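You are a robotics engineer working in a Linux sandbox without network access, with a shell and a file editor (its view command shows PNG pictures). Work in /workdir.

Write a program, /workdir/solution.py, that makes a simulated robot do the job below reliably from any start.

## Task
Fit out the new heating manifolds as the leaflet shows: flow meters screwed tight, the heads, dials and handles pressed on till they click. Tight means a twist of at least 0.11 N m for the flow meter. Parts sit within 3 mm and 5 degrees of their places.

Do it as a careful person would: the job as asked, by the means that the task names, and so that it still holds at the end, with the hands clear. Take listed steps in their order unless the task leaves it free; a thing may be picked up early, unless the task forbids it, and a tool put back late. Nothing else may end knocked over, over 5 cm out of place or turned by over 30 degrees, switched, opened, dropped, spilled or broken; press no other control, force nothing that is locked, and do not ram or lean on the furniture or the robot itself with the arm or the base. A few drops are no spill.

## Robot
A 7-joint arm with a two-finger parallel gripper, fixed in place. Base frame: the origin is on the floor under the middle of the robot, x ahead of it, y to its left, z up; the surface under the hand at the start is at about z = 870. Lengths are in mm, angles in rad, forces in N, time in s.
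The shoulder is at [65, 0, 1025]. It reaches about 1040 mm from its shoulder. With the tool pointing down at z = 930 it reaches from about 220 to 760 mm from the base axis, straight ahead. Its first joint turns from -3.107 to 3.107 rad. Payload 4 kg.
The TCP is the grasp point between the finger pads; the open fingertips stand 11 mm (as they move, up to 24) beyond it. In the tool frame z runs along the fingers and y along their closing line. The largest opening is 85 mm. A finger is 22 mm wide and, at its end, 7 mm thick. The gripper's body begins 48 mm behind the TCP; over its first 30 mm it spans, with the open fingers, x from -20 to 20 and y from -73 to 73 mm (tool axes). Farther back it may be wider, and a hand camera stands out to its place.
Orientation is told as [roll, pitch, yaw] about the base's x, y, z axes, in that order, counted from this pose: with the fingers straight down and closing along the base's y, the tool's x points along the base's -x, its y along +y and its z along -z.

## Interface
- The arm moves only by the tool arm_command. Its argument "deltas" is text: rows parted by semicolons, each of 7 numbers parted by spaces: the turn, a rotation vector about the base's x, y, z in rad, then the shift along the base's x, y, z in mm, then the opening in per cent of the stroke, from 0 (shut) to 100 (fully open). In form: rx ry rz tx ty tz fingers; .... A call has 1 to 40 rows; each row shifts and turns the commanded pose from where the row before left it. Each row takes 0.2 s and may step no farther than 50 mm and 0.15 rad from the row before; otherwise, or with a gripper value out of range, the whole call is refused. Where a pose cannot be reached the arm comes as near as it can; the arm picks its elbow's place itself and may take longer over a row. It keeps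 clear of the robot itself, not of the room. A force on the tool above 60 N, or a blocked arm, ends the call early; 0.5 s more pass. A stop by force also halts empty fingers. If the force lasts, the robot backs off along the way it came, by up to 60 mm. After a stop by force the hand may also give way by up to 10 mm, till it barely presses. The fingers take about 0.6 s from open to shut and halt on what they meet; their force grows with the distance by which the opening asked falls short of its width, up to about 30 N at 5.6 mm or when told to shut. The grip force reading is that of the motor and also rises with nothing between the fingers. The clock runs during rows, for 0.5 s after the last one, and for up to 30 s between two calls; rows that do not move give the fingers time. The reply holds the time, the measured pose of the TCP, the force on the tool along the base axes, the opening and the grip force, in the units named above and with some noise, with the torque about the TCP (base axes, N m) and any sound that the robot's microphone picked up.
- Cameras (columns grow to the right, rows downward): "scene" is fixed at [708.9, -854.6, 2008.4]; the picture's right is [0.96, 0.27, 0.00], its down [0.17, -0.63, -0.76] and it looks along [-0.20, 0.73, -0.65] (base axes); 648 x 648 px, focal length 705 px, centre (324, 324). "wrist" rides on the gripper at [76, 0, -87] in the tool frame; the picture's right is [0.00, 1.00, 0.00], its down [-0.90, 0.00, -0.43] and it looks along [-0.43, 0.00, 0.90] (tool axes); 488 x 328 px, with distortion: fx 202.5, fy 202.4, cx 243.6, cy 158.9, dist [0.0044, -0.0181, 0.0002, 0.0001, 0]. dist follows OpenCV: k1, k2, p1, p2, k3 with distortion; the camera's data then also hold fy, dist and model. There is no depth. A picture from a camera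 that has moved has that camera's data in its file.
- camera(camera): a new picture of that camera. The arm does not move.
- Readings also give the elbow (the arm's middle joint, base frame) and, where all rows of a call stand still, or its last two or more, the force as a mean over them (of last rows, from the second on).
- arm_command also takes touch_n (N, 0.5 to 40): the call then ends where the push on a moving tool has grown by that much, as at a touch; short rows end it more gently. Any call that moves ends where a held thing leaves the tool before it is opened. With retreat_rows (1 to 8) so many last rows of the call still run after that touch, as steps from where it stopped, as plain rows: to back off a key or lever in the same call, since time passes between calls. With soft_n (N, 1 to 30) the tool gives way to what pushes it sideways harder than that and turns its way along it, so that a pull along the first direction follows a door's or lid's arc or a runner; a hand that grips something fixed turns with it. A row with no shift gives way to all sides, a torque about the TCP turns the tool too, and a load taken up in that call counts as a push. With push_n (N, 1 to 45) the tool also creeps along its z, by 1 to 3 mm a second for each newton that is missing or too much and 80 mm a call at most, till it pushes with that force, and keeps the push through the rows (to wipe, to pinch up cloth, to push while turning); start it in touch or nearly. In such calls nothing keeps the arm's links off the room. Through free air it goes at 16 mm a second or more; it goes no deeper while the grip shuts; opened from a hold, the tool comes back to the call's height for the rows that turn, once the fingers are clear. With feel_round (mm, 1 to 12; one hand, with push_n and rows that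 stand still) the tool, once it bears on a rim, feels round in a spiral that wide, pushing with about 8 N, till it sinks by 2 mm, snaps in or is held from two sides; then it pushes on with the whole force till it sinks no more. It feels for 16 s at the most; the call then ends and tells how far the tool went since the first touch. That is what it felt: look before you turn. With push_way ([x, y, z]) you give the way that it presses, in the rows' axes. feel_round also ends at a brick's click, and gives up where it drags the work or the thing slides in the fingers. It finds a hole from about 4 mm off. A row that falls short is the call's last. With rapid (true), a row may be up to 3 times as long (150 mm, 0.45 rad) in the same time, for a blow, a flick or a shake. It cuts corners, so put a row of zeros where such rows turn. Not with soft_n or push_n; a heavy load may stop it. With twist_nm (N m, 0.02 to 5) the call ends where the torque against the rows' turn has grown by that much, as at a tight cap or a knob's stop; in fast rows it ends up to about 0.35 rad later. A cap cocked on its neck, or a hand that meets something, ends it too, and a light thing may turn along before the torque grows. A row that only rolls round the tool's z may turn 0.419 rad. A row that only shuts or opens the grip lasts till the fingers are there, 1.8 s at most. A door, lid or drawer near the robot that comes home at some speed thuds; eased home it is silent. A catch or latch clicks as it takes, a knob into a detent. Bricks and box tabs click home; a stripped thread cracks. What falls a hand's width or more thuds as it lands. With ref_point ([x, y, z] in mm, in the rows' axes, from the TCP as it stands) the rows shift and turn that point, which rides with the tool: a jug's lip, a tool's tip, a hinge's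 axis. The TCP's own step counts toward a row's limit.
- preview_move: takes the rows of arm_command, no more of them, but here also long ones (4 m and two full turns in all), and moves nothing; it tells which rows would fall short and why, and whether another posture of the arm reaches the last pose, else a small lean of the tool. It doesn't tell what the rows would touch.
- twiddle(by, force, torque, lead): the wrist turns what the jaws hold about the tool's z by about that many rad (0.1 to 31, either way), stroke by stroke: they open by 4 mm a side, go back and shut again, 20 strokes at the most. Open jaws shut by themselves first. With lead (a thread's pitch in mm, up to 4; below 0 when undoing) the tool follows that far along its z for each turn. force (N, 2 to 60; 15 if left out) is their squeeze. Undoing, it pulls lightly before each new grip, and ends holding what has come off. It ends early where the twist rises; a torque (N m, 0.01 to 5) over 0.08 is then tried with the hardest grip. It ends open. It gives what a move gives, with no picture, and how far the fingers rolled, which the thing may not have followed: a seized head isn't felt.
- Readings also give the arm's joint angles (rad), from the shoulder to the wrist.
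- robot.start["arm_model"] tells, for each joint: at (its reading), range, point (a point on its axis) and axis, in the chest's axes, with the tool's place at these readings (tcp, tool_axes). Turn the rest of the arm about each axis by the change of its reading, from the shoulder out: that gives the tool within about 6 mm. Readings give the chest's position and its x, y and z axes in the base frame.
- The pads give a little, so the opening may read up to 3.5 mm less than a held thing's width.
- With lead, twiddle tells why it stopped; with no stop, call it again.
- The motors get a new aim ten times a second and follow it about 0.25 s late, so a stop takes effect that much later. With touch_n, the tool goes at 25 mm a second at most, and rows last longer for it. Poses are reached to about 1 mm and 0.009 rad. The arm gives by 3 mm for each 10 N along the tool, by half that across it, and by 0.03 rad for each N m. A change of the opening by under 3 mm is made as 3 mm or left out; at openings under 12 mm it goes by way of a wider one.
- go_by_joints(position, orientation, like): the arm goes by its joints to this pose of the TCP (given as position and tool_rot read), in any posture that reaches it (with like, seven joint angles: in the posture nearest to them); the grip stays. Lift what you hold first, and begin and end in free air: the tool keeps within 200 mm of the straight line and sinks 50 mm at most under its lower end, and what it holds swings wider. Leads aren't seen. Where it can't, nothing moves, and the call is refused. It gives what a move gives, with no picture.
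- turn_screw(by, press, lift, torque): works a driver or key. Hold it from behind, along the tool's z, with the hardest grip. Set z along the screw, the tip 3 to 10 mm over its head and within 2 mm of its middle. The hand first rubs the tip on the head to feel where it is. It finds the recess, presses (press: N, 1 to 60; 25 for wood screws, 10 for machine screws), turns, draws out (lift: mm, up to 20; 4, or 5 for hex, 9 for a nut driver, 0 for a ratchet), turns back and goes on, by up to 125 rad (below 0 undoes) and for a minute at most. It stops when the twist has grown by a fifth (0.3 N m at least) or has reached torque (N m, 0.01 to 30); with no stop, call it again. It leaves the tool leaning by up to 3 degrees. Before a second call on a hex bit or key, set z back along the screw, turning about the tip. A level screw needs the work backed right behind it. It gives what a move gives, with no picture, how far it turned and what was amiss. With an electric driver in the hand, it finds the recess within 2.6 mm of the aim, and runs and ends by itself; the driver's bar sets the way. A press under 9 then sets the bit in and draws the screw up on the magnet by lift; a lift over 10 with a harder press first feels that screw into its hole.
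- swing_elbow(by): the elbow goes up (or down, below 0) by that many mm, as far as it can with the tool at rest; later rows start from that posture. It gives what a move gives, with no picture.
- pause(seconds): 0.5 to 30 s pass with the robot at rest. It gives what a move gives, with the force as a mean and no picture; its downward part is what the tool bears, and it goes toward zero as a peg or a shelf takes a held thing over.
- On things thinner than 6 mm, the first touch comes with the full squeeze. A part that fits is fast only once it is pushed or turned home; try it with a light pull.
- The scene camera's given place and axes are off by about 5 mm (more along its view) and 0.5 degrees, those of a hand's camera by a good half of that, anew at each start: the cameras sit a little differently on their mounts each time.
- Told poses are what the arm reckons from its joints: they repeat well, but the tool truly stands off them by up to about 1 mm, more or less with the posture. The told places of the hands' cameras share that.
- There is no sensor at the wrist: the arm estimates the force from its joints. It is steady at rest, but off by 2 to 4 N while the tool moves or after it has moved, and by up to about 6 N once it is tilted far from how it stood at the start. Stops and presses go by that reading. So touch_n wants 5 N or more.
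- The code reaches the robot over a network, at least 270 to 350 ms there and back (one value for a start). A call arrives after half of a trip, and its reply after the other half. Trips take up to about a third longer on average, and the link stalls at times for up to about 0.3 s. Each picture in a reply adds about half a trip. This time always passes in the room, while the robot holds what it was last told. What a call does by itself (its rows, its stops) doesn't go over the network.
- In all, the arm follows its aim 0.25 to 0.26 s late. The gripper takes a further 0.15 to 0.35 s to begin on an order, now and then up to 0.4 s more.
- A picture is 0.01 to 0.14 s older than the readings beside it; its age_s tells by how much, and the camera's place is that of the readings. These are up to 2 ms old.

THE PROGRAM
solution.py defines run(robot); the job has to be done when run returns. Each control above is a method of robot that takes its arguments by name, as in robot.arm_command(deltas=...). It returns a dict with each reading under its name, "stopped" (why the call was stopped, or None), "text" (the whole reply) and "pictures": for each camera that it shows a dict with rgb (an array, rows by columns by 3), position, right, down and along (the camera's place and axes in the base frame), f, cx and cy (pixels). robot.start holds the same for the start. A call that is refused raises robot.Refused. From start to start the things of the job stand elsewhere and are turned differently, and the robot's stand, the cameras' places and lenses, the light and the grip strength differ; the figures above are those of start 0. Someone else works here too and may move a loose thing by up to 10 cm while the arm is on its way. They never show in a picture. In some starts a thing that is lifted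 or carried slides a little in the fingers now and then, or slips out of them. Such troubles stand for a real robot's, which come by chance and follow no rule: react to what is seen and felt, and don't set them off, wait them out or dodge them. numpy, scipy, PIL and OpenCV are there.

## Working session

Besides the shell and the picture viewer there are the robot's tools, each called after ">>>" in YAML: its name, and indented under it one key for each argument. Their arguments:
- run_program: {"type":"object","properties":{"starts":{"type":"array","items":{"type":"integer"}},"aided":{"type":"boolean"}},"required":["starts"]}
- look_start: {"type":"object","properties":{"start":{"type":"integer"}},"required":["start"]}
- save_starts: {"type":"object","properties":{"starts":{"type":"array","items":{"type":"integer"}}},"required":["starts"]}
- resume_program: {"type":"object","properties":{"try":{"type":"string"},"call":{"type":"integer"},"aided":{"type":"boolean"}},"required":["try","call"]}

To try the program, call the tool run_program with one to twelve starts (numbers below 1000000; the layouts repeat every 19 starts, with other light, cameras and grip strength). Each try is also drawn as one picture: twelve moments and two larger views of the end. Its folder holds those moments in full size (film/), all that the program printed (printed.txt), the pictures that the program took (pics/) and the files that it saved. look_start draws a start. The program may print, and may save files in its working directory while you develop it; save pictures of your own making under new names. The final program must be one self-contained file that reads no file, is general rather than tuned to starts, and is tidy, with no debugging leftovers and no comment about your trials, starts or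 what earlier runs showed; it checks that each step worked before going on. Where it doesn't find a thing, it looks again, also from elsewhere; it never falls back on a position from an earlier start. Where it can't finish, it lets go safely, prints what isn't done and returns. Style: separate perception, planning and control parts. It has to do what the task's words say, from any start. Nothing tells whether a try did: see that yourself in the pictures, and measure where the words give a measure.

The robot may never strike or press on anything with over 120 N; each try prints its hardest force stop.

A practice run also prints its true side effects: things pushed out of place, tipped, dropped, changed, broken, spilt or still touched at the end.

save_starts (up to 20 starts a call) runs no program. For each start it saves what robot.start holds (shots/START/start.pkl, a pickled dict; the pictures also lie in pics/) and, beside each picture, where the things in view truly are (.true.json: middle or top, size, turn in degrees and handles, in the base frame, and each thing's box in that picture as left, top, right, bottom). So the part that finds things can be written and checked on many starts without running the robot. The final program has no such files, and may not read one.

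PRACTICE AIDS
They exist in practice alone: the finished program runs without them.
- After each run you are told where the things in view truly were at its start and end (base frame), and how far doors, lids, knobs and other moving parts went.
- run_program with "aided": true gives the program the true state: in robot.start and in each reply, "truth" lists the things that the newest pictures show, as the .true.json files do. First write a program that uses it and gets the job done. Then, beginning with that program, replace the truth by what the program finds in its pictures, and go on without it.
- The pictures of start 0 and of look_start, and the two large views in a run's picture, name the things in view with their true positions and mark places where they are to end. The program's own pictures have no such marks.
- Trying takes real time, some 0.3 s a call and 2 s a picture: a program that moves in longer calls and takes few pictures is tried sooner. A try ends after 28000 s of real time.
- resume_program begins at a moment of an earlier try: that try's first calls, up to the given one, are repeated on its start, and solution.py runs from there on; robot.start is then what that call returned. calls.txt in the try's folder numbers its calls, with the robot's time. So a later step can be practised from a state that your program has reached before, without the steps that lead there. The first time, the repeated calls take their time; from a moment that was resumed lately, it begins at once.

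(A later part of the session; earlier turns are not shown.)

```bash
cd /workdir/dev; sed -n 58,125p src/b_models.py; cat src/d_site.py
```

```text
# --- The parts. A part's z runs up from the end that goes on the manifold.


@dataclass(frozen=True, eq=False)
class Waist:
    """A stretch of a part that the pads can take between them."""
    width: float
    low: float
    high: float
    across: tuple = (1, 0, 0)
    flat: float = 0.0       # the breadth of its faces; none where it is round
    cost: float = 0.0


@dataclass(frozen=True, eq=False)
class Kind:
    name: str
    solids: list
    signs: tuple            # the colours by which it is spotted
    middle: float           # the height of the middle of what shows most
    tilts: tuple            # the angles, in degrees, at which it can rest, the usual one first
    waists: tuple           # the first one is taken for fitting
    tips: float             # the height of the fingertips in that grip
    slant: float = 0.0      # how far that grip may slant
    shoulder: float = 0.0   # the length of the shank, if it has one
    proud: float = 0.0      # how far over its seat it rests before it is made fast
    rim: float = 14.0       # how far over its seat it is held up if it misses the way in

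    @cached_property
    def pivot(self):
        return Z * self.middle

    @cached_property
    def length(self):
        return self.hull[:, 2].max()

    @cached_property
    def lying(self):
        """The tilt at which it lies on its side."""
        return next(tilt for tilt in self.tilts if 60 < tilt < 120)

    @cached_property
    def shank(self):
        """The diameter of the shank; infinite if it has none."""
        return 2 * self.solids[0].half[0] if self.shoulder else np.inf

    @cached_property
    def round(self):
        return self.solids[0].round

    @cached_property
    def hull(self):
        return np.vstack([solid.outline()[::2 if solid.round else 1] for solid in self.solids])

    @cached_property
    def skin(self):
        return np.vstack([solid.skin(5.0) for solid in self.solids])

    @cached_property
    def patches(self):
        """Middles, normals times areas, and colour numbers of patches of the painted surface."""
        tiles = []
        for solid in self.solids:
            points, normals = solid.patches(6.0)
            bare = clearance(self.solids, points + 0.05 * unit(normals)) > 0
            if solid.colour in PAINTS:
                tiles.append((points[bare], normals[bare], [PAINTS.index(solid.colour)] * bare.sum()))
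        points, normals, paints = map(np.concatenate, zip(*tiles))


# =============================================================================
# Perception: the manifolds, the block and the bench
# =============================================================================

def manifold_landmarks():
    """Layers of (colour, height, spots): each spot is (x, y, weight) in the manifold frame."""
    brass = [(x, y, 1) for x, y, _ in FLOW_PORTS + RETURN_PORTS]
    brass += [(x, y - 25, -0.5) for x, y, _ in FLOW_PORTS + RETURN_PORTS]
    valves = [(x, y, 1) for x in (-BAR, BAR) for y in (35, 55, 75, 95, -278)]
    valves += [(x - 30, y, 0.7) for x, y, _ in FLOW_PORTS]
    valves += [(x, y, -0.7) for x in (-90, 0, 90) for y in (35, 65, 95)]
    valves += [(x, y, -0.7) for x in (-BAR, BAR) for y in (-30, 125, -305)]
    plate = [(x, y, 0.3) for x in (-75, 0, 75) for y in range(-290, 100, 25)]
    plate += [(x, y, -0.3) for x in (-110, 115) for y in range(-290, 100, 25)]
    plate += [(x, y, -0.3) for x in range(-75, 76, 25) for y in (-325, 125)]
    return [('brass', 70, brass), ('brass', 42, valves), ('dark', 12, plate)]


def search_layers(views, layers, middle, span, yaws, cell):
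    """Slides a flat pattern over the bench. Returns (score, pose) for each yaw, best first."""
    margin = int(max(norm(np.array(spots)[:, :2]).max() for _, _, spots in layers) / cell) + 2
    half = int(span / cell)
    offsets = np.arange(-half - margin, half + margin + 1) * cell
    grid = np.stack(np.meshgrid(offsets + middle[0], offsets + middle[1]), -1)
    maps = []
    for colour, height, _ in layers:
        points = np.dstack([grid, np.full(grid.shape[:2], BENCH_LEVEL + height)])
        maps.append(cv2.GaussianBlur(mosaic(views, colour, points)[0], (0, 0), 7 / cell))
    results = []
    for yaw in yaws:
        score, spin = 0, turn(Z, yaw)[:2, :2]
        for image, (_, _, spots) in zip(maps, layers):
            for x, y, weight in spots:
                column, row = np.round(spin @ (x, y) / cell).astype(int) + margin
                score = score + weight * image[row:row + 2 * half + 1, column:column + 2 * half + 1]
        row, column = np.unravel_index(score.argmax(), score.shape)
        place = grid[row + margin, column + margin]
        results.append((score[row, column], pose((*place, BENCH_LEVEL)) @ turn(Z, yaw)))
    return sorted(results, key=lambda result: -result[0])


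def spot_manifold(views):
    """Rough poses of the manifolds anywhere within reach, the likeliest first."""
    found = search_layers(views, manifold_landmarks(), (100, 0), 900, circle(90), 6)
    kept = []
    for score, T in found:
        if all(norm(T[:3, 3] - other[:3, 3]) > 60 or T[:3, 0] @ other[:3, 0] < 0.9
               for _, other in kept):
            kept.append((score, T))
    return kept[:4]


def block_landmarks():
    holes = [(x, y, 1) for (x, y, _), _ in HOLES]
    blanks = [(x, y, -0.3) for x in (-46, 0, 46) for y in (0, 30, 60, 95)]
    blanks += [(x, y, -0.3) for x in (-69, -23, 23, 69) for y in (30, 95)]
    face = [(x, y, 0.3) for x, y, _ in blanks]
    return [('hollow', 26, holes + blanks), ('wood', 26, face)]


# A ring is a centre, the picture layer that shows it, and bands of (from, to, weight) in radius.
PORT_BANDS = ((5.5, 8.3, -1.0), (9.3, 13.5, 1.6), (14.5, 17.0, -0.6))
POCKET_BANDS = ((1.0, 4.2, -1.0), (5.0, 8.7, 1.6), (9.5, 12.0, -0.6))
MANIFOLD_RINGS = ([(port, 'gleam', PORT_BANDS) for port in FLOW_PORTS + RETURN_PORTS]
                  + [(pocket, 'gleam', POCKET_BANDS) for pocket in POCKETS.values()])
BLOCK_RINGS = [(hole, 'light', ((bore / 2 - 2.5, bore / 2, -1.0), (bore / 2, bore / 2 + 2.5, 1.0)))
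               for hole, bore in HOLES]


def find_ring(view, centre, layer, bands, reach):
    """Where a level ring shows within `reach` of a point: (point, strength), or None."""
    cell, outer = 0.4, bands[-1][1]
    slope = angle_between(view.eye - centre, Z)
    rim = view.project(centre + heading(circle(12)) * outer)
    if slope > 0.9 or view.scale(centre) < 0.55 or view.read(view.open_sight, rim).min() < 1:
        return None
    size, margin = int(outer / cell) + 1, int(reach / cell) + 1
    steps = np.arange(-size - margin, size + margin + 1) * cell
    grid = np.dstack([*np.meshgrid(steps, steps), np.zeros((len(steps),) * 2)])
    patch = view.read(view.layer(layer), view.project(centre + grid))
    radius = norm(grid[margin:-margin, margin:-margin])
    kernel = 0
    for low, high, weight in bands:
        band = ramp(radius, low - cell, low + cell) * ramp(radius, high + cell, high - cell)
        kernel = kernel + weight * band / band.sum()
    match = cv2.matchTemplate(patch, kernel.astype(np.float32), cv2.TM_CCORR)
    row, column = np.unravel_index(match.argmax(), match.shape)
    if not (0 < row < 2 * margin and 0 < column < 2 * margin):
        return None
    offset = [column + peak(*match[row, column - 1:column + 2]) - margin,
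              row + peak(*match[row - 1:row + 2, column]) - margin, 0]
    return centre + np.array(offset) * cell, match[row, column]


def calibrate(views, places, ring_sets):
    """Fits the places of things with rings on them, and the seat of the hand's camera.

    Returns the places, the camera's correction and how many rings each thing agrees with.
    """
    def unpack(x):
        moves = [nudged(T, np.r_[step[:3], 0, 0, step[3] / 200])
                 for T, step in zip(places, x[6:].reshape(-1, 4))]
        return moves, pose(x[:3], rotation_by(x[3:6] / 200))

    def misses(x):
        moves, correction = unpack(x)
        return np.concatenate([
            (view.project(apply(moves[k], centres), view.told @ correction) - pixels) * trust
            for view, k, centres, pixels, trust in sightings])

    def residuals(x):
        return np.r_[misses(x).ravel(), x[:6] / 20, x[8::4] / 3]

    x = np.zeros(6 + 4 * len(places))
    for reach, spread in ((11, 2.0), (5, 0.7), (2.5, 0.4)):
        moves, correction = unpack(x)
        sightings = []
        for view, (k, rings) in itertools.product(views, enumerate(ring_sets)):
            view.correct(correction)
            found = [(ring[0], find_ring(view, apply(moves[k], ring[0]), *ring[1:], reach))
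                     for ring in rings]
            found = [(centre, view.project(hit[0])) for centre, hit in found if hit and hit[1] > 0.3]
            if found:
                trust = 1.0 if rings[0][1] == 'light' else 0.6
                sightings.append((view, k, *map(np.array, zip(*found)), trust))
        if not sightings:
            return places, np.eye(4), [0] * len(places)
        x = least_squares(residuals, x, loss='cauchy', f_scale=spread).x
    moves, correction = unpack(x)
    for view in views:
        view.correct(correction)
    owners = np.concatenate([[k] * len(centres) for _, k, centres, _, _ in sightings])
    return moves, correction, np.bincount(owners[norm(misses(x)) < 0.7], minlength=len(places))


def find_bench(views, manifold):
    """The bench's frame, from its front edge, which runs roughly along the manifolds."""
    edge = [(side * x, y, side) for x in (3, 8) for side in (-1, 1) for y in range(-600, 601, 20)]
    yaws = yaw_of(manifold) + np.linspace(-0.06, 0.06, 25)
    middle = apply(manifold, PLATE.pose[:3, 3])
    bench = search_layers(views, [('wood', 0, edge)], middle - 140 * manifold[:3, 0], 50, yaws, 2)[0][1]
    return bench @ pose(apply(inverse(bench), middle) * Y)


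def find_knobs(views, bench):
    """Solids for the knobs, which are rosier than the bench, and for the stretches not seen."""
    cell = 2.0
    x, y = np.meshgrid(BENCH_DEPTH + np.array([3, 6, 9]), np.arange(-800, 801, cell))
    rosy, count = mosaic(views, 'rosy', apply(bench, np.dstack([x, y, 0 * x + 29])))
    rosy = ndimage.gaussian_filter1d(rosy.mean(1), 3 / cell)
    taken = (rosy - ndimage.median_filter(rosy, int(120 / cell)) > 0.025) | (count.min(1) < 0.9)
    labels = ndimage.label(ndimage.maximum_filter1d(taken, int(10 / cell)))[0]
    return [solid for span, in ndimage.find_objects(labels) for solid in knobs(y[span, 0][[0, -1]])]


def bench_grid(bench, cell):
    """Points all over the stretch of the bench that the arm can reach."""
    x, y = np.meshgrid(np.arange(0, BENCH_DEPTH + 20, cell), np.arange(-740, 741, cell))
    return apply(bench, np.dstack([x, y, 0 * x]))


def find_clutter(views, site):
    """Posts that stand for foreign things. A dark patch too wide for a tool is taken for a mat."""
    cell = 4.0
    grid = bench_grid(site.bench, cell)
    dark = np.uint8(mosaic(views, 'dark', grid)[0] > 0.42)
    for operation, size in ((cv2.MORPH_CLOSE, 13), (cv2.MORPH_OPEN, 9)):
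        dark = cv2.morphologyEx(dark, operation, cv2.getStructuringElement(cv2.MORPH_ELLIPSE, (size, size)))
    labels, count = ndimage.label(dark)
    posts = []
    for patch in (grid[labels == label] for label in range(1, count + 1)):
        middle = patch.mean(0)
        if 2200 < len(patch) * cell ** 2 < 12000 and clearance(site.fixtures(), middle, 200.0) > 150:
            width = 2 * norm(patch - middle).max()
            posts.append(post(width, BENCH_LEVEL, BENCH_LEVEL + 75, 'any', middle[:2]))
    return posts


def find_bare(views, site):
    """Spots on the bench with nothing but wood, or loose parts, round them."""
    cell = 10.0
    grid = bench_grid(site.bench, cell)
    bare = (mosaic(views, 'wood', grid)[0] > 0.5) | (clearance(site.part_solids(), grid) < 30)
    bare = ndimage.uniform_filter(bare.astype(float), 11, mode='constant') > 0.85
    return grid[::2, 7::2][bare[::2, 7::2]]


class Site:
    """Where everything on the bench is, as far as it is known."""

    def __init__(self):
        self.manifold = self.bench = self.block = None
        self.knobs, self.clutter = knobs((-2000, 2000)), []
        self.parts, self.astray, self.seats = [], [], []
        self.bare = np.zeros((0, 3))

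    def place(self, manifold):
        """Notes where the manifolds are; until it is measured, the bench is guessed from that."""
        self.manifold, self.seats = manifold, seats_on(manifold)
        self.bench = manifold @ pose(PLATE.pose[:3, 3] * Y - 130 * X)

    @property
    def loose(self):
        return [part for part in self.parts if not part.fitted]

    def wanted(self):
        """The kinds of which some are still to be fitted."""
        return [kind for kind, count in STOCK.items()
                if sum(part.fitted and part.kind is kind for part in self.parts) < count]

    def missing(self):
        """The kinds of which some are not accounted for."""
        return [kind for kind, count in STOCK.items()
                if sum(part.kind is kind for part in self.parts) < count]

    def fill(self, seat, part):
        self.parts = [other for other in self.parts
                      if other is part or other.fitted or norm((other.pose - seat.pose)[:3, 3]) > 12]
        seat.part, part.pose, part.fitted = part, seat.pose, True

    def vacate(self, seat):
        seat.part.fitted = False
        seat.part = None

    def furniture(self):
        return moved([BENCH_TOP, DRAWERS] + self.knobs + knobs((-2000, 2000), [(260, 900)]), self.bench)

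    def fixtures(self):
        block = [] if self.block is None else [BLOCK.moved(self.block)]
        return moved(MANIFOLD, self.manifold) + block + self.clutter

    def part_solids(self, without=()):
        return [solid for part in self.parts if part not in without for solid in part.solids]

    def obstacles(self, without=()):
        return self.furniture() + self.fixtures() + self.part_solids(without)

    def scenery(self, without=()):
        """What a camera sees; the rows of knobs are mostly gaps, so they hide nothing."""
        return moved([BENCH_TOP, DRAWERS], self.bench) + self.fixtures() + self.part_solids(without)

    def skyline(self):
        """Few and plain solids that cover everything."""
        top = max([80.0] + [apply(part.pose, part.kind.hull)[:, 2].max() - BENCH_LEVEL
                            for part in self.parts if part.fitted])
        return (moved([BENCH_TOP, box((BENCH_DEPTH, 900), (-2000, 2000), (0, 900)),
                       box((-20, 900), (-2000, 2000), (0, 80))], self.bench)
                + [box((-66, 66), (-262, 96), (0, top)).moved(self.manifold)])

    def floor(self, points):
        """The height of the bench, or of the slab that lies on it, under each point."""
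        level = np.full(points.shape[:-1], BENCH_LEVEL)
        for slab in moved([PLATE, *BRACKETS], self.manifold) + [BLOCK.moved(self.block)]:
            local = np.abs(slab.local(points))
            over = (local[..., 0] < slab.half[0]) & (local[..., 1] < slab.half[1])
            level = np.where(over, slab.pose[2, 3] + slab.half[2], level)
        return level

    def rest(self, kind, spots, yaws, tilt):
        """Poses in which a part rests at this tilt with its middle over these spots."""
        leaning = turn(X, tilt) @ pose(-kind.pivot)
        height = self.floor(spots) - apply(leaning, kind.hull)[:, 2].min()
        return pose(spots * (1, 1, 0) + Z * height[..., None]) @ turn(Z, yaws) @ leaning

    def holes(self, kind):
        """Poses in which a part stands in a hole of the block, each with the play it has there."""
        return [(self.block @ pose(hole - Z * kind.shoulder), bore - kind.shank)
                for hole, bore in HOLES if bore > kind.shank]

    def perches(self, kind):
        """Poses in which a part may have been left loose on a seat."""
        return [seat.perch for seat in self.seats if seat.kind is kind and seat.vacant and seat.visited]

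    def stands(self, kind):
        """Poses in which a part stands in a hole, or loosely on a seat."""
        return [stand for stand, _ in self.holes(kind)] + self.perches(kind)

    def standing(self, part):
        return part.tilt < 0.25 and any(norm((part.pose - T)[:3, 3]) < 7 for T in self.stands(part.kind))
```

```bash
cd /workdir/dev; cat src/e_parts.py
```

```text
# =============================================================================
# Perception: the parts
# =============================================================================

LOOKALIKES = {'red': ('red', 'any'), 'white': ('white', 'steel', 'any'),
              'blue': ('blue', 'any'), 'brass': ('brass', 'any')}


class Evidence:
    """What a picture says for or against each paint, apart from what known things explain."""

    def __init__(self, view, known):
        self.view = view
        tints, white = view.tints(), PAINTS.index('white')
        self.votes = np.float16(np.maximum(2 * np.moveaxis(view.paints, -1, 0), LOOKS['gloom'](*tints)) - 1)
        self.votes[white] = np.maximum(self.votes[white], LOOKS['shade'](*tints) - 1)
        self.depth = np.where(view.open_sight > 0, np.float32(np.inf), np.float32(0))
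        self.explain(known, 'any')

    def explain(self, solids, elsewhere=''):
        depth, number = self.view.render(solids)
        self.depth = np.minimum(self.depth, depth)
        colours = [solid.colour for solid in solids] + [elsewhere]
        for votes, paint in zip(self.votes, PAINTS):
            alike = np.uint8([colour in LOOKALIKES[paint] for colour in colours])[number]
            alike = cv2.dilate(alike, np.ones((3, 3), np.uint8)) > 0
            votes[alike] = np.minimum(votes[alike], 0)

    def cells(self, pixels):
        columns, rows = np.moveaxis(np.rint(pixels).astype(int), -1, 0)
        return np.clip(rows, 0, self.depth.shape[0] - 1), np.clip(columns, 0, self.depth.shape[1] - 1)

    def depth_at(self, pixels):
        return self.depth[self.cells(pixels)]

    def sample(self, points, paints):
        """The votes at these points, and whether the points are in sight."""
        rows, columns = self.cells(self.view.project(points))
        in_sight = self.depth[rows, columns] > norm(points - self.view.eye) - 2
        return self.votes[paints, rows, columns].astype(float), in_sight

    def worth(self, point):
        """How much this picture counts for what lies round a point."""
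        pixel = self.view.project(point)
        inside = np.all((pixel > -10) & (pixel < np.add(self.view.lens.size[::-1], 10)))
        return inside * min(self.view.scale(point), 1.2) ** 2 * unit(self.view.eye - point)[2]


def weigh(kind, poses, evidence):
    """For each pose: the area that the pictures bear out, the area in sight and the whole area.

    `evidence` holds pairs of a weight and a picture's evidence. What a part hides of
    itself is allowed for only where a single pose is weighed.
    """
    points, normals, paints = kind.patches
    places = apply(poses, points)
    sums = 0
    for weight, picture in evidence:
        toward = unit(apply(inverse(poses), picture.view.eye) - kind.pivot)
        areas = weight * np.maximum(toward @ normals.T, 0)
        if len(poses) == 1:
            areas *= ~hidden(kind.solids, apply(inverse(poses[0]), picture.view.eye), points)
        votes, in_sight = picture.sample(places, paints)
        sums = sums + np.stack([areas * in_sight * votes, areas * in_sight, areas]).sum(-1)
    return sums


def best_pictures(evidence, point, count=4):
    """The pictures that show a place best, with weights that add up to one."""
    around = point + np.vstack([heading(circle(6)) * 14, Z * 8])
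    worths = np.array([picture.worth(point) * picture.sample(around, 0)[1].mean()
                       for picture in evidence])
    order = [i for i in np.argsort(-worths)[:count] if worths[i] > max(0.05, 0.15 * worths.max())]
    return [(worths[i] / worths[order].sum(), evidence[i]) for i in order]


def buried(kind, poses, solids):
    """For each pose, the share of the part that would be inside these solids."""
    return np.mean(clearance(solids, apply(poses, kind.skin[::5]), 1.0) < -2.5, -1)


def guess_poses(kinds, seed, pictures, site):
    """The likeliest kinds and rough poses of a part near a seed."""
    random = np.random.default_rng(0)
    fixtures = [solid for solid in site.fixtures() if solid.distance(seed) < 50]

    def rank(kind, tilt, states):
        poses = site.rest(kind, seed + states * (1, 1, 0), states[:, 2], np.radians(tilt))
        gain, seen, _ = weigh(kind, poses, pictures)
        gain -= 0.05 * seen * (tilt != kind.tilts[0]) + 800 * buried(kind, poses, fixtures)
        order = np.argsort(-gain)
        return gain[order[0]], kind, poses[order[0]], tilt, states[order]

    guesses = []
    for kind in kinds:
        size = max(solid.half[0] for solid in kind.solids)
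        for tilt in kind.tilts:
            plain = kind.round and tilt % 180 == 0
            rings = ((0.3, 6), (0.6, 12), (0.9, 12)) if plain else ((0.55, 6),)
            offsets = np.vstack([np.zeros(3)] + [heading(circle(n)) * r * size for r, n in rings])
            guesses.append(rank(kind, tilt, np.vstack([offsets + Z * yaw
                                                       for yaw in circle(1 if plain else 12)])))
    for spread in (1.0, 0.8, 0.6, 0.4, 0.25):
        best = max(guess[0] for guess in guesses)
        guesses = [guess for guess in guesses if guess[0] >= best - spread * (0.6 * abs(best) + 100)]
        for i, (_, kind, _, tilt, states) in enumerate(guesses):
            elite = states[:int(6 * spread) + 1]
            noise = random.normal(size=(36, 3)) * spread * (4.5, 4.5, 0.2)
            guesses[i] = rank(kind, tilt, np.vstack([elite, elite[np.arange(36) % len(elite)] + noise]))
    guesses = [guess[:3] for guess in guesses]
    guesses += [(weigh(kind, T[None], pictures)[0, 0], kind, T) for kind in kinds
                for T in site.stands(kind) if norm((T[:3, 3] - seed)[:2]) < 30]
    guesses.sort(key=lambda guess: -guess[0])
    return [(kind, T) for gain, kind, T in guesses[:3] if gain > max(0.55 * guesses[0][0], 10)]


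def seeds(evidence, site):
    """Places on the bench with paint that nothing known explains, as (paints, point)."""
    cell = 4.0
    grid = bench_grid(site.bench, cell)
    grid[..., 2] = site.floor(grid) + 20
    total, count = 0, 0.05
    for picture in evidence:
        votes, in_sight = picture.sample(grid, np.arange(len(PAINTS))[:, None, None])
        weight = in_sight * picture.view.scale(grid) ** 2 * unit(picture.view.eye - grid)[..., 2] ** 4
        total, count = total + weight * np.maximum(votes, 0), count + weight
    shares = ndimage.gaussian_filter(total / count, (0, 6 / cell, 6 / cell))
    nearby = ndimage.maximum_filter(shares, (1, 9, 9)) > 0.12
    shares[PAINTS.index('brass')] *= 0.45
    share = shares.max(0)
    peaks = np.argwhere((share == ndimage.maximum_filter(share, 5)) & (share > 0.1))
    for row, column in sorted(peaks, key=lambda cell: -share[tuple(cell)]):
        yield set(itertools.compress(PAINTS, nearby[:, row, column])), grid[row, column]


def trace_edges(kind, T, picture, reach):
    """Searches a picture for the edges of a part within `reach` pixels of where they should be.

    Returns points in the part's frame, the normals in the picture, where along them
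    the edges are, how clear each is (0 to 1), and which way along them is outward.
    """
    view, solids = picture.view, moved(kind.solids, T)
    spacing = max(1.5, 2.0 / view.scale(T[:3, 3]))
    points, tangents, insets = map(np.vstack, zip(*[solid.edges(view.eye, spacing) for solid in solids]))
    pixels = view.project(points)
    normals = unit(view.project(points + 0.1 * tangents) - pixels)[:, ::-1] * (1, -1)
    distances = norm(points - view.eye)
    keep = cast(solids, view.eye, unit(points - view.eye))[0] > distances - 0.3
    for side in (-2, 2):
        keep &= picture.depth_at(pixels + side * normals) > distances - 4
    paints = np.array([PAINTS.index(s.colour) if s.colour in PAINTS else -1 for s in solids] + [-1])
    before, after = (paints[cast(solids, view.eye, view.rays(pixels + side * normals))[1]]
                     for side in (-0.5, 0.5))
    keep &= before != after
    points, normals, before, after = (a[keep] for a in (points + insets, normals, before, after))
    pixels = view.project(points)

    steps = np.arange(-reach - 2, reach + 2.1, 0.5)
    lines = pixels[:, None] + steps[:, None] * normals[:, None]
    rgb, shares = view.read(view.smooth, lines), view.read(view.paints, lines)
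    shares = np.concatenate([shares, np.zeros_like(shares[..., :1])], -1)
    each = np.arange(len(points))
    fall = shares[each, :, before] - shares[each, :, after]
    fall = (fall[:, :-6] + fall[:, 1:-5] - fall[:, 5:-1] - fall[:, 6:]) / 2
    change = norm(rgb[:, 4:-2] - rgb[:, 2:-4]) / (norm(rgb[:, 3:-3]) + 30)
    steps = steps[3:-3]
    response = change * np.clip(fall + 0.1, 0, 0.7) * np.exp(-0.7 * (steps / reach) ** 2)
    best = response[:, 1:-1].argmax(1) + 1
    found = steps[best] + 0.5 * peak(*(change[each, best + i] for i in (-1, 0, 1)))
    return (apply(inverse(T), points), normals, np.sum(pixels * normals, 1) + found,
            ramp(response[each, best], 0.005, 0.04), 1.0 * (after < 0) - (before < 0))


def fit_outline(kind, T, pictures, leeway, axes=np.eye(3), reaches=(4, 3, 2, 1.5)):
    """Fits a part's pose to its edges. Returns the pose and the share of edges that agree.

    `leeway` is how far the pose may be off, along and about the given axes. A seventh
    unknown is by how many pixels blur and glare make the part look swollen.
    """
    stiffness = block_diag(axes, axes, 1).T / np.r_[leeway, 0.25][:, None]
    prior = stiffness.T @ stiffness
    probes = np.vstack([np.zeros(6), np.diag([0.1] * 3 + [0.003] * 3)])
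    step, agreed = np.zeros(7), 0.0
    for reach in reaches:
        poses = nudged(T, step[:6] + probes, kind.pivot)
        traces = []
        for picture in pictures:
            points, normals, places, *rest = trace_edges(kind, poses[0], picture, reach)
            traces.append((places - np.sum(picture.view.project(apply(poses, points)) * normals, -1), *rest))
        misses, clearness, outward = map(np.hstack, zip(*traces))
        if len(clearness) < 12:
            return T, 0.0
        slopes = np.vstack([(misses[0] - misses[1:]) / np.diag(probes[1:])[:, None], outward]).T
        miss, change = misses[0] - step[6] * outward, np.zeros(7)
        for _ in range(5):
            left = miss - slopes @ change
            weighted = slopes.T * 0.5 * clearness / (1 + (left / (0.35 * reach)) ** 2)
            change = np.linalg.solve(weighted @ slopes + prior, weighted @ miss - prior @ step)
        step += change
        agreed = np.mean(clearness * (np.abs(left) < 1))
    return nudged(T, step[:6], kind.pivot), agreed


def fit_resting(kind, T, evidence, site):
    """Refines the pose of a part that rests on something. Also tells how many edges agree."""
    pictures = [picture for _, picture in best_pictures(evidence, apply(T, kind.pivot))]
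    if not pictures:
        return T, 0.0
    rise, lean = (2.5, 0.07) if len(pictures) > 1 else (1.0, 0.03)
    T, agreed = fit_outline(kind, T, pictures, (8, 8, rise, lean, lean, 0.3))
    middle = apply(T, kind.pivot)
    tilt = min(np.radians(kind.tilts), key=lambda tilt: abs(tilt - angle_between(T[:3, 2], Z)))
    level = np.cross(Z, T[:3, 2])
    yaw = np.arctan2(level[1], level[0]) if kind.round and norm(level) > 0.3 else yaw_of(T)
    props = [solid for solid in site.fixtures() if solid.distance(middle) < 45]
    propped = clearance(props, apply(T, kind.hull) + 4 * Z, 10.0).min() < 3.5
    for plain in [*site.stands(kind), site.rest(kind, middle, yaw, tilt)]:
        if norm(apply(plain, kind.pivot) - middle) < 7 and angle_between(plain[:3, 2], T[:3, 2]) < 0.22:
            plain, plainly = fit_outline(kind, plain, pictures, (8, 8, 0.15, 0.002, 0.002, 0.3),
                                         reaches=(3, 2, 1.5))
            if plainly > (0.9 if propped else 0.8) * agreed:
                return plain, plainly
    return T, agreed


def appraise(part, evidence):
    """The area that the pictures bear out, its share of what is in sight, and the share in sight."""
    pictures = best_pictures(evidence, part.middle)
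    if not pictures:
        return 0.0, 0.0, 0.0
    gain, seen, whole = weigh(part.kind, part.pose[None], pictures)[:, 0]
    return gain, gain / (seen + 0.05 * whole), seen / whole


def convincing(merit, share):
    """Whether edges and paint together show that a part is there."""
    return merit > 0.36 and share > min(0.05, 0.55 - merit)


def empty_port(part, pictures):
    """Whether what seems an insert in a port shows that port's rim and bore, not an even brass top."""
    if part.kind is not INSERT or part.middle[2] < BENCH_LEVEL + 70:
        return False
    face = np.vstack([heading(circle(16)) * radius for radius in (4.5, 6.5, 8.5)]) + Z * 30.7
    for view in (picture.view for _, picture in pictures):
        pixels = view.project(apply(part.pose, face))
        bright, dim = np.percentile(view.read(view.smooth, pixels)[:, 0] + 4, (85, 15))
        if bright < 1.75 * dim and view.read(view.paints, pixels)[:, PAINTS.index('brass')].mean() > 0.12:
            return False
    return True


def has_room(part, site, taken):
    """Whether a part can be where it seems to be, beside what is known and the solids just found."""
    others = site.part_solids() + taken
    if site.standing(part):
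        return clearance(taken + [solid for other in site.loose for solid in other.solids], part.middle) > 1
    return (buried(part.kind, part.pose, site.fixtures()) < 0.08
            and buried(part.kind, part.pose, others) < 0.2 and clearance(others, part.middle) > 1)


def identify(paints, seed, evidence, site, hints, taken):
    """The part that best explains the paint at a seed, or None."""
    pictures = best_pictures(evidence, seed)
    kinds = [kind for kind in site.wanted() if paints & set(kind.signs)]
    if not pictures or not kinds or clearance(taken, seed) < 6:
        return None
    guesses = guess_poses(kinds, seed, pictures, site)
    guesses += [(hint.kind, hint.pose) for hint in hints
                if hint.kind in kinds and clearance(hint.solids, seed) < 10]
    options = {None: 0}
    for kind, T in guesses:
        part = Part(kind, *fit_resting(kind, T, evidence, site))
        gain, share, in_sight = appraise(part, evidence)
        if (convincing(part.merit, share) and in_sight > 0.3 and has_room(part, site, taken)
                and not empty_port(part, pictures)):
            options[part] = max(gain + 20, 1) * part.merit ** 2
    return max(options, key=options.get)


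def spot_parts(evidence, site, hints=()):
    """Parts that show in the pictures and are not known yet. Hints are parts seen there before.

    A poor fit waits till the good ones have explained what they can.
    """
    found = []
    perched = [Part(kind, perch) for kind in site.missing() for perch in site.perches(kind)]
    hints = [*hints, *[part for part in perched if appraise(part, evidence)[1] > -0.1]]
    queue = [*seeds(evidence, site), *[(set(hint.kind.signs), hint.middle) for hint in hints]]
    for least_merit in (0.6, 0):
        queue, leads = [], queue
        for lead in leads:
            part = identify(*lead, evidence, site, hints, [solid for part in found for solid in part.solids])
            if part and part.merit < least_merit:
                queue.append(lead)
            elif part:
                found.append(part)
                for picture in evidence:
                    picture.explain(part.solids)
    return found


def review(views, site, subject=None):
    """Brings the loose parts of the site, and above all the subject, in line with new pictures."""
    loose = site.loose
    evidence = [Evidence(view, site.scenery(loose)) for view in views]
    doubted = []
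    for part in loose:
        others = site.part_solids([part])
        clear = [picture for picture in evidence if picture.worth(part.middle) > 0.1
                 and hidden(others, picture.view.eye, apply(part.pose, part.kind.hull)).mean() < 0.3]
        if clear:
            _, share, in_sight = appraise(part, clear)
            close = part is subject or max(picture.worth(part.middle) for picture in clear) > 1
            if in_sight > 0.6 and (close or share < -0.2):
                doubted.append(part)
    site.parts = [part for part in site.parts if part not in doubted]
    for picture in evidence:
        picture.explain([solid for part in site.loose for solid in part.solids])
    found = spot_parts(evidence, site, doubted)
    site.astray = sorted(doubted, key=lambda old: old is not subject) + site.astray
    for old in list(site.astray):
        alike = [part for part in found if part.kind is old.kind and norm(part.middle - old.middle) < 110]
        if alike:
            new = min(alike, key=lambda part: norm(part.middle - old.middle))
            found.remove(new)
            old.pose, old.merit = new.pose, new.merit
            site.astray.remove(old)
            site.parts.append(old)
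    site.parts += found


def track(part, views, site):
    """A part's pose refined in new pictures: None if it is not there, unchanged if it is hidden."""
    kind, evidence = part.kind, [Evidence(view, site.scenery([part])) for view in views]
    if appraise(part, evidence[-1:])[2] < 0.3:
        return part.pose
    for chosen in (evidence[-1:], evidence):
        seen = Part(kind, *fit_resting(kind, part.pose, chosen, site))
        shows = seen.merit > 0.5 or convincing(seen.merit + 0.06, appraise(seen, chosen)[1])
        if not shows or norm(seen.middle - part.middle) > 6:
            return None
    swing = np.cross(part.pose[:3, 2], seen.pose[:3, 2]) if kind.round else turn_between(part.pose, seen.pose)
    return nudged(part.pose, np.r_[seen.middle - part.middle, swing], kind.pivot)


def fit_in_hand(kind, T, view, site):
    """The pose of a held part. The given one stands unless the part has plainly slid or turned.

    One picture tells little of depth, so the part is taken to slide downward only.
    """
    picture, across = Evidence(view, site.scenery()), view.tool[:3, 1]
    down = unit(across * across[2] - Z)
    axes, pads = frame(down, np.cross(across, down)), apply(view.tool, Z * (fingertip(view.opening) - 8))
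    steps = np.array([np.r_[down * slide, across * angle] for slide in np.arange(-2, 15, 2.0)
                      for angle in np.linspace(-0.75, 0.75, 21)])
    poses = nudged(T, steps, apply(inverse(T), pads))
    gains, _, wholes = weigh(kind, poses, [(1.0, picture)])
    guess = poses[np.argmax(gains / wholes.mean() - norm(steps * (1, 1, 1, 20, 20, 20)) / 150)]
    fits = [fit_outline(kind, T, [picture], (1.2, 0.8, 1.2, 0.01, 0.03, 0.01), axes, (3, 2, 1.5))]
    fits += [fit_outline(kind, start, [picture], (0.7, 0.8, 4, 0.02, 0.1, 0.02), axes, (5, 3, 2, 1.5))
             for start in (T, guess)]
    gains, areas, _ = np.hstack([weigh(kind, fit[None], [(1.0, picture)]) for fit, _ in fits])
    merits, shares = np.array([merit for _, merit in fits]), gains / (areas[0] + 1)
    best = 1 + np.argmax((merits + shares)[1:])
    seen = fits[best][0]
    pixels = norm(view.project(apply(seen, kind.hull)) - view.project(apply(T, kind.hull))).mean()
    plain = merits[best] > max(merits[0] + 0.15, 0.45) and shares[best] > shares[0] + 0.05 and pixels > 3
    return seen if plain else T


def seated(seat, views, site):
    """Whether a part is home on its seat, as far as the pictures tell."""
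    kind, others = seat.kind, [other.part for other in (seat, seat.base) if other]
    evidence = [Evidence(view, site.scenery(others)) for view in views]
    best = best_pictures(evidence, apply(seat.pose, kind.pivot) + Z * 12)
    if not best or appraise(seat.part, evidence)[2] < 0.5:
        return True
    if empty_port(seat.part, best):
        return False
    pictures = [picture for _, picture in best]
    fits = [fit_outline(kind, T, pictures, (0.4, 0.4, 3, 0.01, 0.01, 0.03), reaches=(3, 2, 1.5))
            for T in (seat.pose, seat.perch)]
    T, merit = max(fits, key=lambda fit: fit[1])
    return merit > 0.4 and (T - seat.pose)[2, 3] < 4
```

```bash
cd /workdir/dev; cat src/k_skills.py
```

```text
# =============================================================================
# Control: looking round, taking, setting down and fastening
# =============================================================================

class Lookout:
    """Moves the hand's camera about and keeps the site up to date."""

    # Target in the manifolds' frame, distance, the camera's side, and the picture's upward way.
    MANIFOLD_VIEWS = [((0, -170, 60), 190, Z, -Y), ((0, -110, 60), 200, Z + 0.6 * X, Y),
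                      ((0, 20, 50), 190, Z, X), ((0, 210, 20), 210, Z + 0.5 * X, -Y),
                      ((0, 230, 20), 220, Z, Y)]
    SEAT_VIEWS = [((0, y, 90), 190, Z + 0.7 * side * X, -side * X)
                  for y, side in ((30, -1), (-150, -1), (-150, 1), (30, 1))]

    def __init__(self, pilot, site):
        self.pilot, self.arm, self.site = pilot, pilot.arm, site
        self.sweeps = 0

    def views_of(self, frame_pose, outlooks):
        axes = frame_pose[:3, :3]
        views = [self.pilot.view(apply(frame_pose, target), distance, axes @ side, axes @ upward)
                 for target, distance, side, upward in outlooks]
        return [view for view in views if view]

    def find_manifolds(self):
        """Finds the manifolds from afar and makes sure of them from above. Returns that picture."""
        site, shoulder = self.site, self.pilot.kinematics.shoulder
        for _ in range(2):
            for _, guess in spot_manifold([self.arm.look_from_afar()]):
                if guess[:3, 0] @ (guess[:3, 3] - shoulder) > 0:
                    site.place(guess)
                    views = self.views_of(guess, [((0, -100, 40), 300, Z, X)])
                    if views and self.settle(views, manifold_landmarks(), guess, 60)[0] > 7:
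                        return views
        raise Trouble('the manifolds were not found')

    @staticmethod
    def settle(views, landmarks, guess, span):
        yaws = yaw_of(guess) + np.arange(-8, 9) * 0.025
        return search_layers(views, landmarks, guess[:2, 3], span, yaws, 2)[0]

    def measure_fixtures(self):
        """Finds the manifolds and the block, and how the camera sits. Returns the pictures."""
        site, views = self.site, self.find_manifolds()
        site.place(self.settle(views, manifold_landmarks(), site.manifold, 60)[1])
        for aside in (0, 25, -25):
            views += self.views_of(site.manifold @ pose((aside, aside, 0)), self.MANIFOLD_VIEWS)
            manifold = self.settle(views, manifold_landmarks(), site.manifold, 20)[1]
            block = self.settle(views, block_landmarks(), manifold @ pose((0, 165, 0)), 110)[1]
            places, correction, counts = calibrate(views, [manifold, block], [MANIFOLD_RINGS, BLOCK_RINGS])
            if min(counts) >= 8:
                site.place(places[0])
                site.block, self.arm.correction = places[1], correction
                return views
        raise Trouble('the manifolds and the block could not be measured')

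    def set_up(self):
        """Measures the manifolds, the block and the bench, and finds the parts."""
        site, views = self.site, self.measure_fixtures()
        for view in views:
            view.layers.clear()
        views += self.sweep()
        site.bench = find_bench(views, site.manifold)
        site.knobs, site.clutter = find_knobs(views, site.bench), find_clutter(views, site)
        review(views, site)
        site.bare = find_bare(views, site)
        for kind in STOCK:
            if kind in site.missing():
                self.search(kind)

    def sweep(self):
        """Pictures along the bench, in turn over its front and its back; anew from other places."""
        self.sweeps += 1
        ends = 550 + 50 * (self.sweeps // 2 % 3)
        return self.views_of(self.site.bench, [
            (((40, 280)[(i + self.sweeps) % 2], y, 0), 280, Z, Y * np.sign(y))
            for i, y in enumerate(np.linspace(ends, -ends, 10))])

    def search(self, kind):
        """Looks for a missing part into the nooks of the manifolds, and then all along the bench."""
        aside = Z + 0.25 * heading(2.4 * self.sweeps)
        nooks = [((0, y, 30), 210, aside, X) for y in (-240, -140, -40, 70)]
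        review(self.views_of(self.site.manifold, nooks), self.site)
        if kind in self.site.missing():
            review(self.sweep(), self.site)

    def look_round(self, point, kind):
        """Looks for a part that has gone astray near a point, from one side after another."""
        spot, views = point * (1, 1, 0) + Z * (self.site.floor(point) + 20), []
        for distance, lean in ((220, 0 * X), (260, 0.4 * Y), (260, -0.4 * Y), (300, -0.3 * X)):
            view = self.pilot.view(spot, distance, Z + self.site.manifold[:3, :3] @ lean)
            if view:
                views.append(view)
                review(views, self.site)
            if kind not in self.site.missing():
                return

    def inspect(self, part):
        """Looks closely at a part, from two sides if it is not as it seemed. Returns the pictures."""
        known, side, views = replace(part), Z, []
        for _ in range(2):
            view = self.pilot.view(known.middle, 165, side, blockers=self.site.scenery([part]))
            if view is None:
                break
            views.append(view)
            review(views, self.site, part)
            if part in self.site.parts and part.near(known) and not part.setbacks:
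                break
            side = Z + 0.6 * unit(np.cross(Z, view.eye - known.middle + X))
        return views

    def check_seats(self, seats, views):
        """Gives up the seats on which the pictures show no part."""
        for seat in seats:
            covered = any(other.base is seat and other.part for other in self.site.seats)
            if seat.part and not covered and not seated(seat, views, self.site):
                self.site.vacate(seat)

    def check_all_seats(self):
        self.check_seats(self.site.seats, self.views_of(self.site.manifold, self.SEAT_VIEWS))


class Hand:
    """Takes parts, sets them down and fastens them."""

    TOUCH = 7.0
    TIGHT = 0.25        # N m
    PITCH = 1.5

    def __init__(self, pilot, planner, site):
        self.pilot, self.arm, self.planner, self.site = pilot, pilot.arm, planner, site
        self.part = self.grip = None

    def hold(self, part, grip):
        """Notes what is in the fingers, and how."""
        self.part, self.grip = part, grip
        self.arm.holding = part is not None
        self.pilot.cargo = part and grip.cargo(part.kind)

    @property
    def attitude(self):
        """The pose of the held part."""
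        return self.arm.tool @ inverse(self.grip.tool)

    def reach_for(self, part, pick, views):
        """Brings the open fingers round a part. Returns the pose aimed at, and the one to back off to."""
        arm, planned = self.arm, part.pose
        self.pilot.approach(pick.posture, pick.path, pick.opening)
        view = arm.look()
        seen = track(part, views + [view], self.site)
        if seen is None:
            review([view], self.site)
            raise Trouble(f'the {part.kind.name} is not where it was')
        part.pose = seen
        near, tool = self.planner.adjusted(part, pick, seen @ inverse(planned))
        if tool is None:
            raise Trouble('the way in is not clear')
        arm.glide(near)
        if self.creep(tool, 5, self.TOUCH + 1) > 4:
            arm.glide(near, step=10)
            raise Trouble('the fingers met something')
        if arm.stopped:
            arm.shift(unit((near - tool)[:3, 3]) * 1.5)
        return seen @ inverse(planned) @ pick.path[2], near

    def take(self, part, pick, views):
        """Picks a part up."""
        arm = self.arm
        part.tried.append(pick.path[2])
        aim, near = self.reach_for(part, pick, views)
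        arm.set_opening(0)
        gripped = arm.tool
        if abs(arm.opening - pick.grip.width) < 4:
            offset = apply(inverse(aim), gripped[:3, 3]) * (1, 0, 1)
            self.site.parts.remove(part)
            self.hold(part, replace(pick.grip, tool=pick.grip.tool @ pose(offset)))
            if self.creep(shifted(gripped, pick.way_out * self.planner.STANDOFF), 5, 18) < 12:
                part.history.append(part.pose)
                return
            self.creep(gripped, 5, 18)
            self.site.parts.append(part)
            self.hold(None, None)
        arm.set_opening(pick.opening)
        arm.glide(near, step=10)
        raise Trouble(f'the {part.kind.name} could not be lifted')

    def shove(self, part, shove):
        """Pushes a part along with the shut fingertips."""
        arm, way = self.arm, unit(shove.shift)
        self.pilot.approach(shove.posture, shove.path, 0)
        if self.creep(shove.path[2], 4, self.TOUCH) < 3:
            left = self.creep(shifted(arm.tool, shove.shift + self.planner.RUN_UP * way), 4, 10)
            part.pose = shifted(part.pose, way * max(norm(shove.shift) - left, 0))
            arm.shift(-3 * way)
        arm.shift((shove.path[1] - shove.path[2])[:3, 3], step=10)

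    def creep(self, tool, step, touch):
        """Goes toward a pose until something pushes back. Returns how much of the way is left."""
        self.arm.glide(tool, step=step, touch_n=touch)
        return norm((tool - self.arm.tool)[:3, 3])

    def check_hold(self):
        """Looks how the part sits in the fingers now. An insert does not stand out against its port."""
        arm, kind = self.arm, self.part.kind
        if abs(arm.opening - self.grip.width) > 4.5:
            raise Trouble(f'the {kind.name} has twisted in the fingers')
        expected = self.attitude
        seen = expected if kind is INSERT else fit_in_hand(kind, expected, arm.look(), self.site)
        if seen is not expected:
            self.hold(self.part, replace(self.grip, tool=inverse(seen) @ arm.tool))

    def carry(self, landing, seat):
        """Brings the held part close by where it is to go, which may change on the way."""
        for _ in range(3):
            self.pilot.approach(landing.posture, landing.path)
            before = self.grip
            self.check_hold()
            if self.planner.still_lands(self.part, self.grip, before, landing):
                return landing
            landing = self.replan(seat)
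        raise Trouble(f'the {self.part.kind.name} keeps shifting in the fingers')

    def replan(self, seat):
        rests = self.planner.rests(self.part, seat, self.attitude)
        landing = self.planner.landing(self.part, self.grip, rests, 60.0)
        if landing is None:
            raise Trouble(f'no place for the {self.part.kind.name}')
        return landing

    def lower(self, tool):
        """Lowers the tool gently to a pose, or a little beyond. Returns how far short it touched."""
        self.arm.glide(shifted(tool, Z * max(self.short_of(tool), 25)))
        for _ in range(3):
            before = self.short_of(tool)
            self.creep(shifted(tool, -Z * 4), 2.5, self.TOUCH)
            if self.short_of(tool) < 17 or before - self.short_of(tool) < 2:
                break
        return self.short_of(tool)

    def ease_off(self):
        """Takes the load off the tool after a push."""
        self.arm.shift(Z * 0.35 * max(self.arm.force[2], 0))

    def short_of(self, tool):
        return self.arm.tool[2, 3] - tool[2, 3]

    def feel_in(self, force, reach=4):
        self.arm.hold(5, push_n=force, push_way=[0, 0, -1], feel_round=reach)

    def let_go(self, place):
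        """Opens the fingers and draws them off the part, which is left in this pose."""
        arm, part, width = self.arm, self.part, max(self.grip.width, self.arm.opening)
        part.pose = place
        self.site.parts.append(part)
        self.hold(None, None)
        if arm.asked == 0:
            arm.set_opening(width + self.planner.RELEASE)
        arm.shift(self.planner.way_off(part, arm.tool, arm.asked), step=10)

    def set_down(self, landing):
        """Leaves the held part on the bench or in the block."""
        tool = landing.pose @ self.grip.tool
        if self.lower(tool) > 6 and landing.manner == 'hole':
            self.feel_in(10, 6)
        self.let_go(shifted(landing.pose, Z * self.short_of(tool)) if self.short_of(tool) > 6 else landing.pose)

    def put_aside(self):
        """Gets rid of the held part in a safe way, however it sits in the fingers."""
        arm = self.arm
        for _ in range(3):
            with suppress(Trouble):
                landing = self.replan(None)
                self.pilot.approach(landing.posture, landing.path)
                self.set_down(landing)
            if not arm.holding:
                return
        self.pilot.rise()
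        ways = self.planner.free_spots(self.part)[0] - self.attitude[:3, 3]
        way = min(ways, key=norm, default=-Z * (arm.tool[2, 3] - BENCH_LEVEL))
        self.creep(shifted(arm.tool, way * (1, 1, 0)), 20, 2 * self.TOUCH)
        self.creep(shifted(arm.tool, Z * (way[2] - 40)), 5, self.TOUCH)
        self.let_go(self.attitude)

    def fit(self, landing):
        """Puts the held part on its seat, lets it go and leaves it fast."""
        part = self.part
        start = {INSERT: self.enter, METER: self.screw_in}.get(part.kind, self.press_on)
        for reach in (4, 8):
            tool = landing.pose @ self.grip.tool
            self.arm.sounds = ''
            if start(tool, reach):
                self.let_go(landing.pose)
                if start == self.press_on and not self.arm.clicked:
                    self.press_home(part)
                return
            self.ease_off()
            self.creep(shifted(self.arm.tool, Z * (35 - self.short_of(tool))), 2.5, 20)
            before = self.grip
            self.check_hold()
            if not self.planner.still_lands(part, self.grip, before, landing):
                break
        raise Miss(f'the {part.kind.name} did not go on')

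    def enter(self, tool, reach, force=10):
        """Lowers the part on to its seat, feeling for the way in if need be. Tells if it got in."""
        kind = self.part.kind
        halfway, touch = (kind.proud + kind.rim) / 2, self.lower(tool)
        if touch > halfway:
            self.feel_in(force, reach)
        return self.short_of(tool) <= max(halfway, touch - 0.7 * (kind.rim - kind.proud))

    def press(self, force):
        self.arm.hold(8, push_n=force, push_way=[0, 0, -1])
        self.ease_off()

    def press_on(self, tool, reach):
        """Presses the part on as hard as the grip bears. Tells if it has at least got in."""
        entered = self.enter(tool, reach, 20)
        if not self.arm.clicked:
            self.press(26)
        return entered or self.arm.clicked

    def press_home(self, part):
        """Presses harder, with the shut fingertips, on a part that has not clicked yet."""
        arm = self.arm
        top = apply(part.pose, Z * (part.kind.length + fingertip(0)))
        tool = pose(top, frame(-Z, arm.tool[:3, 0]))
        arm.glide(shifted(tool, Z * 30))
        arm.set_opening(0)
        self.lower(tool)
        self.press(40)
        arm.shift(Z * 30)
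        arm.set_opening(50)
        if not arm.clicked:
            raise Miss(f'the {part.kind.name} did not click')

    def screw_in(self, tool, reach):
        """Screws the meter in till it is tight. One that jams at the start is undone again."""
        arm, seat = self.arm, tool @ inverse(self.grip.tool)
        if not self.enter(tool, reach):
            return False
        arm.holding = False
        if self.twist(seat, 1, self.TIGHT) > 14 and 'twist' in arm.stopped:
            return True
        self.twist(seat, -1, 2 * self.TIGHT)
        if 'come off' not in arm.stopped:
            self.let_go(seat)
            raise Miss('the flow meter went neither in nor out')
        arm.set_opening(0)
        perch = pose(apply(seat, Z * METER.proud), self.attitude[:3, :3])
        self.hold(self.part, replace(self.grip, tool=inverse(perch) @ arm.tool))
        return False

    def twist(self, seat, way, torque):
        """Turns the meter on a seat in or out till it stops or comes off. Returns the angle turned.

        The fingers creep up the collar, so they are set back on it after every few strokes.
        """
        arm, turned = self.arm, 0.0
        collar = apply(seat, Z * (METER.tips + 1 + fingertip(self.grip.width)))
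        for _ in range(6):
            arm.send('twiddle', by=5 * way, force=20, torque=torque, lead=way * self.PITCH)
            turned += abs(arm.reading['fingers rolled'])
            arm.asked = arm.opening
            if 'twist' in arm.stopped or 'come off' in arm.stopped:
                break
            if arm.opening < self.grip.width + 8:
                arm.set_opening(self.grip.width + 12)
            self.creep(pose(collar, frame(-Z, arm.tool[:3, 0])), 3, 10)
        return turned


# =============================================================================
# The job
# =============================================================================

class Job:
    """Takes the steps of the leaflet in their order, and deals with what goes wrong."""

    TRIES = 18      # picks for one seat
    AWKWARD = 20    # the cost of a pick from which on a part had better be pushed into the open

    def __init__(self, robot):
        self.arm, self.site = Arm(robot), Site()
        kinematics = Kinematics(robot.start)
        router = Router(kinematics, self.site)
        self.planner = Planner(kinematics, self.site, router)
        self.pilot = Pilot(self.arm, router)
        self.lookout = Lookout(self.pilot, self.site)
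        self.hand = Hand(self.pilot, self.planner, self.site)

    def advance(self, part, seat):
        """Takes a part one step nearer to its seat or, with none, to a handier place."""
        views = self.lookout.inspect(part)
        if part not in self.site.parts:
            raise Trouble(f'the {part.kind.name} is not where it was')
        pick = self.planner.pick(part, seat)
        if pick is None or (pick.cost > self.AWKWARD and part.setbacks < 3):
            if not part.setbacks:
                raise Trouble(f'the {part.kind.name} is hard to get at; others go first')
            shove = self.planner.shove(part, pick.cost - 2 if pick else np.inf)
            if shove:
                part.setbacks += 1
                self.hand.shove(part, shove)
                return
        if pick is None:
            raise Trouble(f'no grip on the {part.kind.name}')
        self.hand.take(part, pick, views)
        if seat and pick.grip.fitting:
            seat.visited = True
        landing = self.hand.carry(pick.landing, seat)
        if landing.manner == 'fit':
            self.hand.fit(landing)
            self.site.fill(seat, part)
            self.lookout.check_seats([seat], [self.arm.look()])
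        else:
            self.hand.set_down(landing)

    def attempt(self, part, seat):
        try:
            self.advance(part, seat)
        except Trouble:
            part.setbacks += 1
            self.recover(part)

    def recover(self, part):
        """Frees the hand after a step went wrong, and finds out where the part has got to."""
        if self.arm.holding:
            with suppress(Trouble):
                self.hand.put_aside()
        spot = self.arm.tool[:3, 3] if self.hand.part else part.middle
        self.hand.hold(None, None)
        with suppress(Trouble):
            self.pilot.rise()
            if part.kind in self.site.missing():
                self.arm.set_opening(STROKE)
                self.arm.send('pause', seconds=2)
                self.lookout.look_round(spot, part.kind)

    def hemmed_in(self, part):
        """Whether a part will be hard to get at once the manifolds are partly fitted."""
        distance = PLATE.moved(self.site.manifold).distance(part.middle * (1, 1, 0) + Z * BENCH_LEVEL)
        return part.kind is not INSERT and distance < (45 if part.tilt > 0.3 else 5)

    def make_room(self):
        for _ in range(self.TRIES):
            parts = [part for part in self.site.loose if self.hemmed_in(part) and part.setbacks < 6]
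            if parts:
                self.attempt(min(parts, key=lambda part: part.setbacks), None)

    def fill(self, seat):
        searches = 0
        for _ in range(self.TRIES):
            parts = [part for part in self.site.loose if part.kind is seat.kind]
            if not seat.vacant or (not parts and searches == 3):
                return
            if parts:
                part = min(parts, key=lambda part: part.setbacks / 2 + 2 * (part.tilt > 0.3) - part.merit)
                self.attempt(part, seat)
            else:
                searches += 1
                self.lookout.search(seat.kind)

    def work(self):
        self.lookout.set_up()
        self.make_room()
        for _ in range(2):
            for seat in self.site.seats:
                self.fill(seat)
            self.lookout.check_all_seats()
            if not self.undone():
                return

    def undone(self):
        seats = self.site.seats or seats_on(np.eye(4))
        return [seat.kind.name for seat in seats if seat.part is None]

    def stand_back(self):
        """Leaves the hand empty, open and well clear of the work."""
        if self.arm.holding:
            with suppress(Trouble):
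                self.hand.put_aside()
        self.hand.hold(None, None)
        if self.site.bench is not None:
            with suppress(Trouble):
                self.pilot.rise()
                self.arm.shift(Z * 40, touch_n=15)
                self.arm.set_opening(STROKE)


def run(robot):
    job = Job(robot)
    try:
        job.work()
    except Trouble as trouble:
        print(f'Stopped: {trouble}.')
    finally:
        job.stand_back()
        undone = job.undone()
        print('Not fitted: ' + ', '.join(undone) + '.' if undone else 'All parts are fitted.')
```

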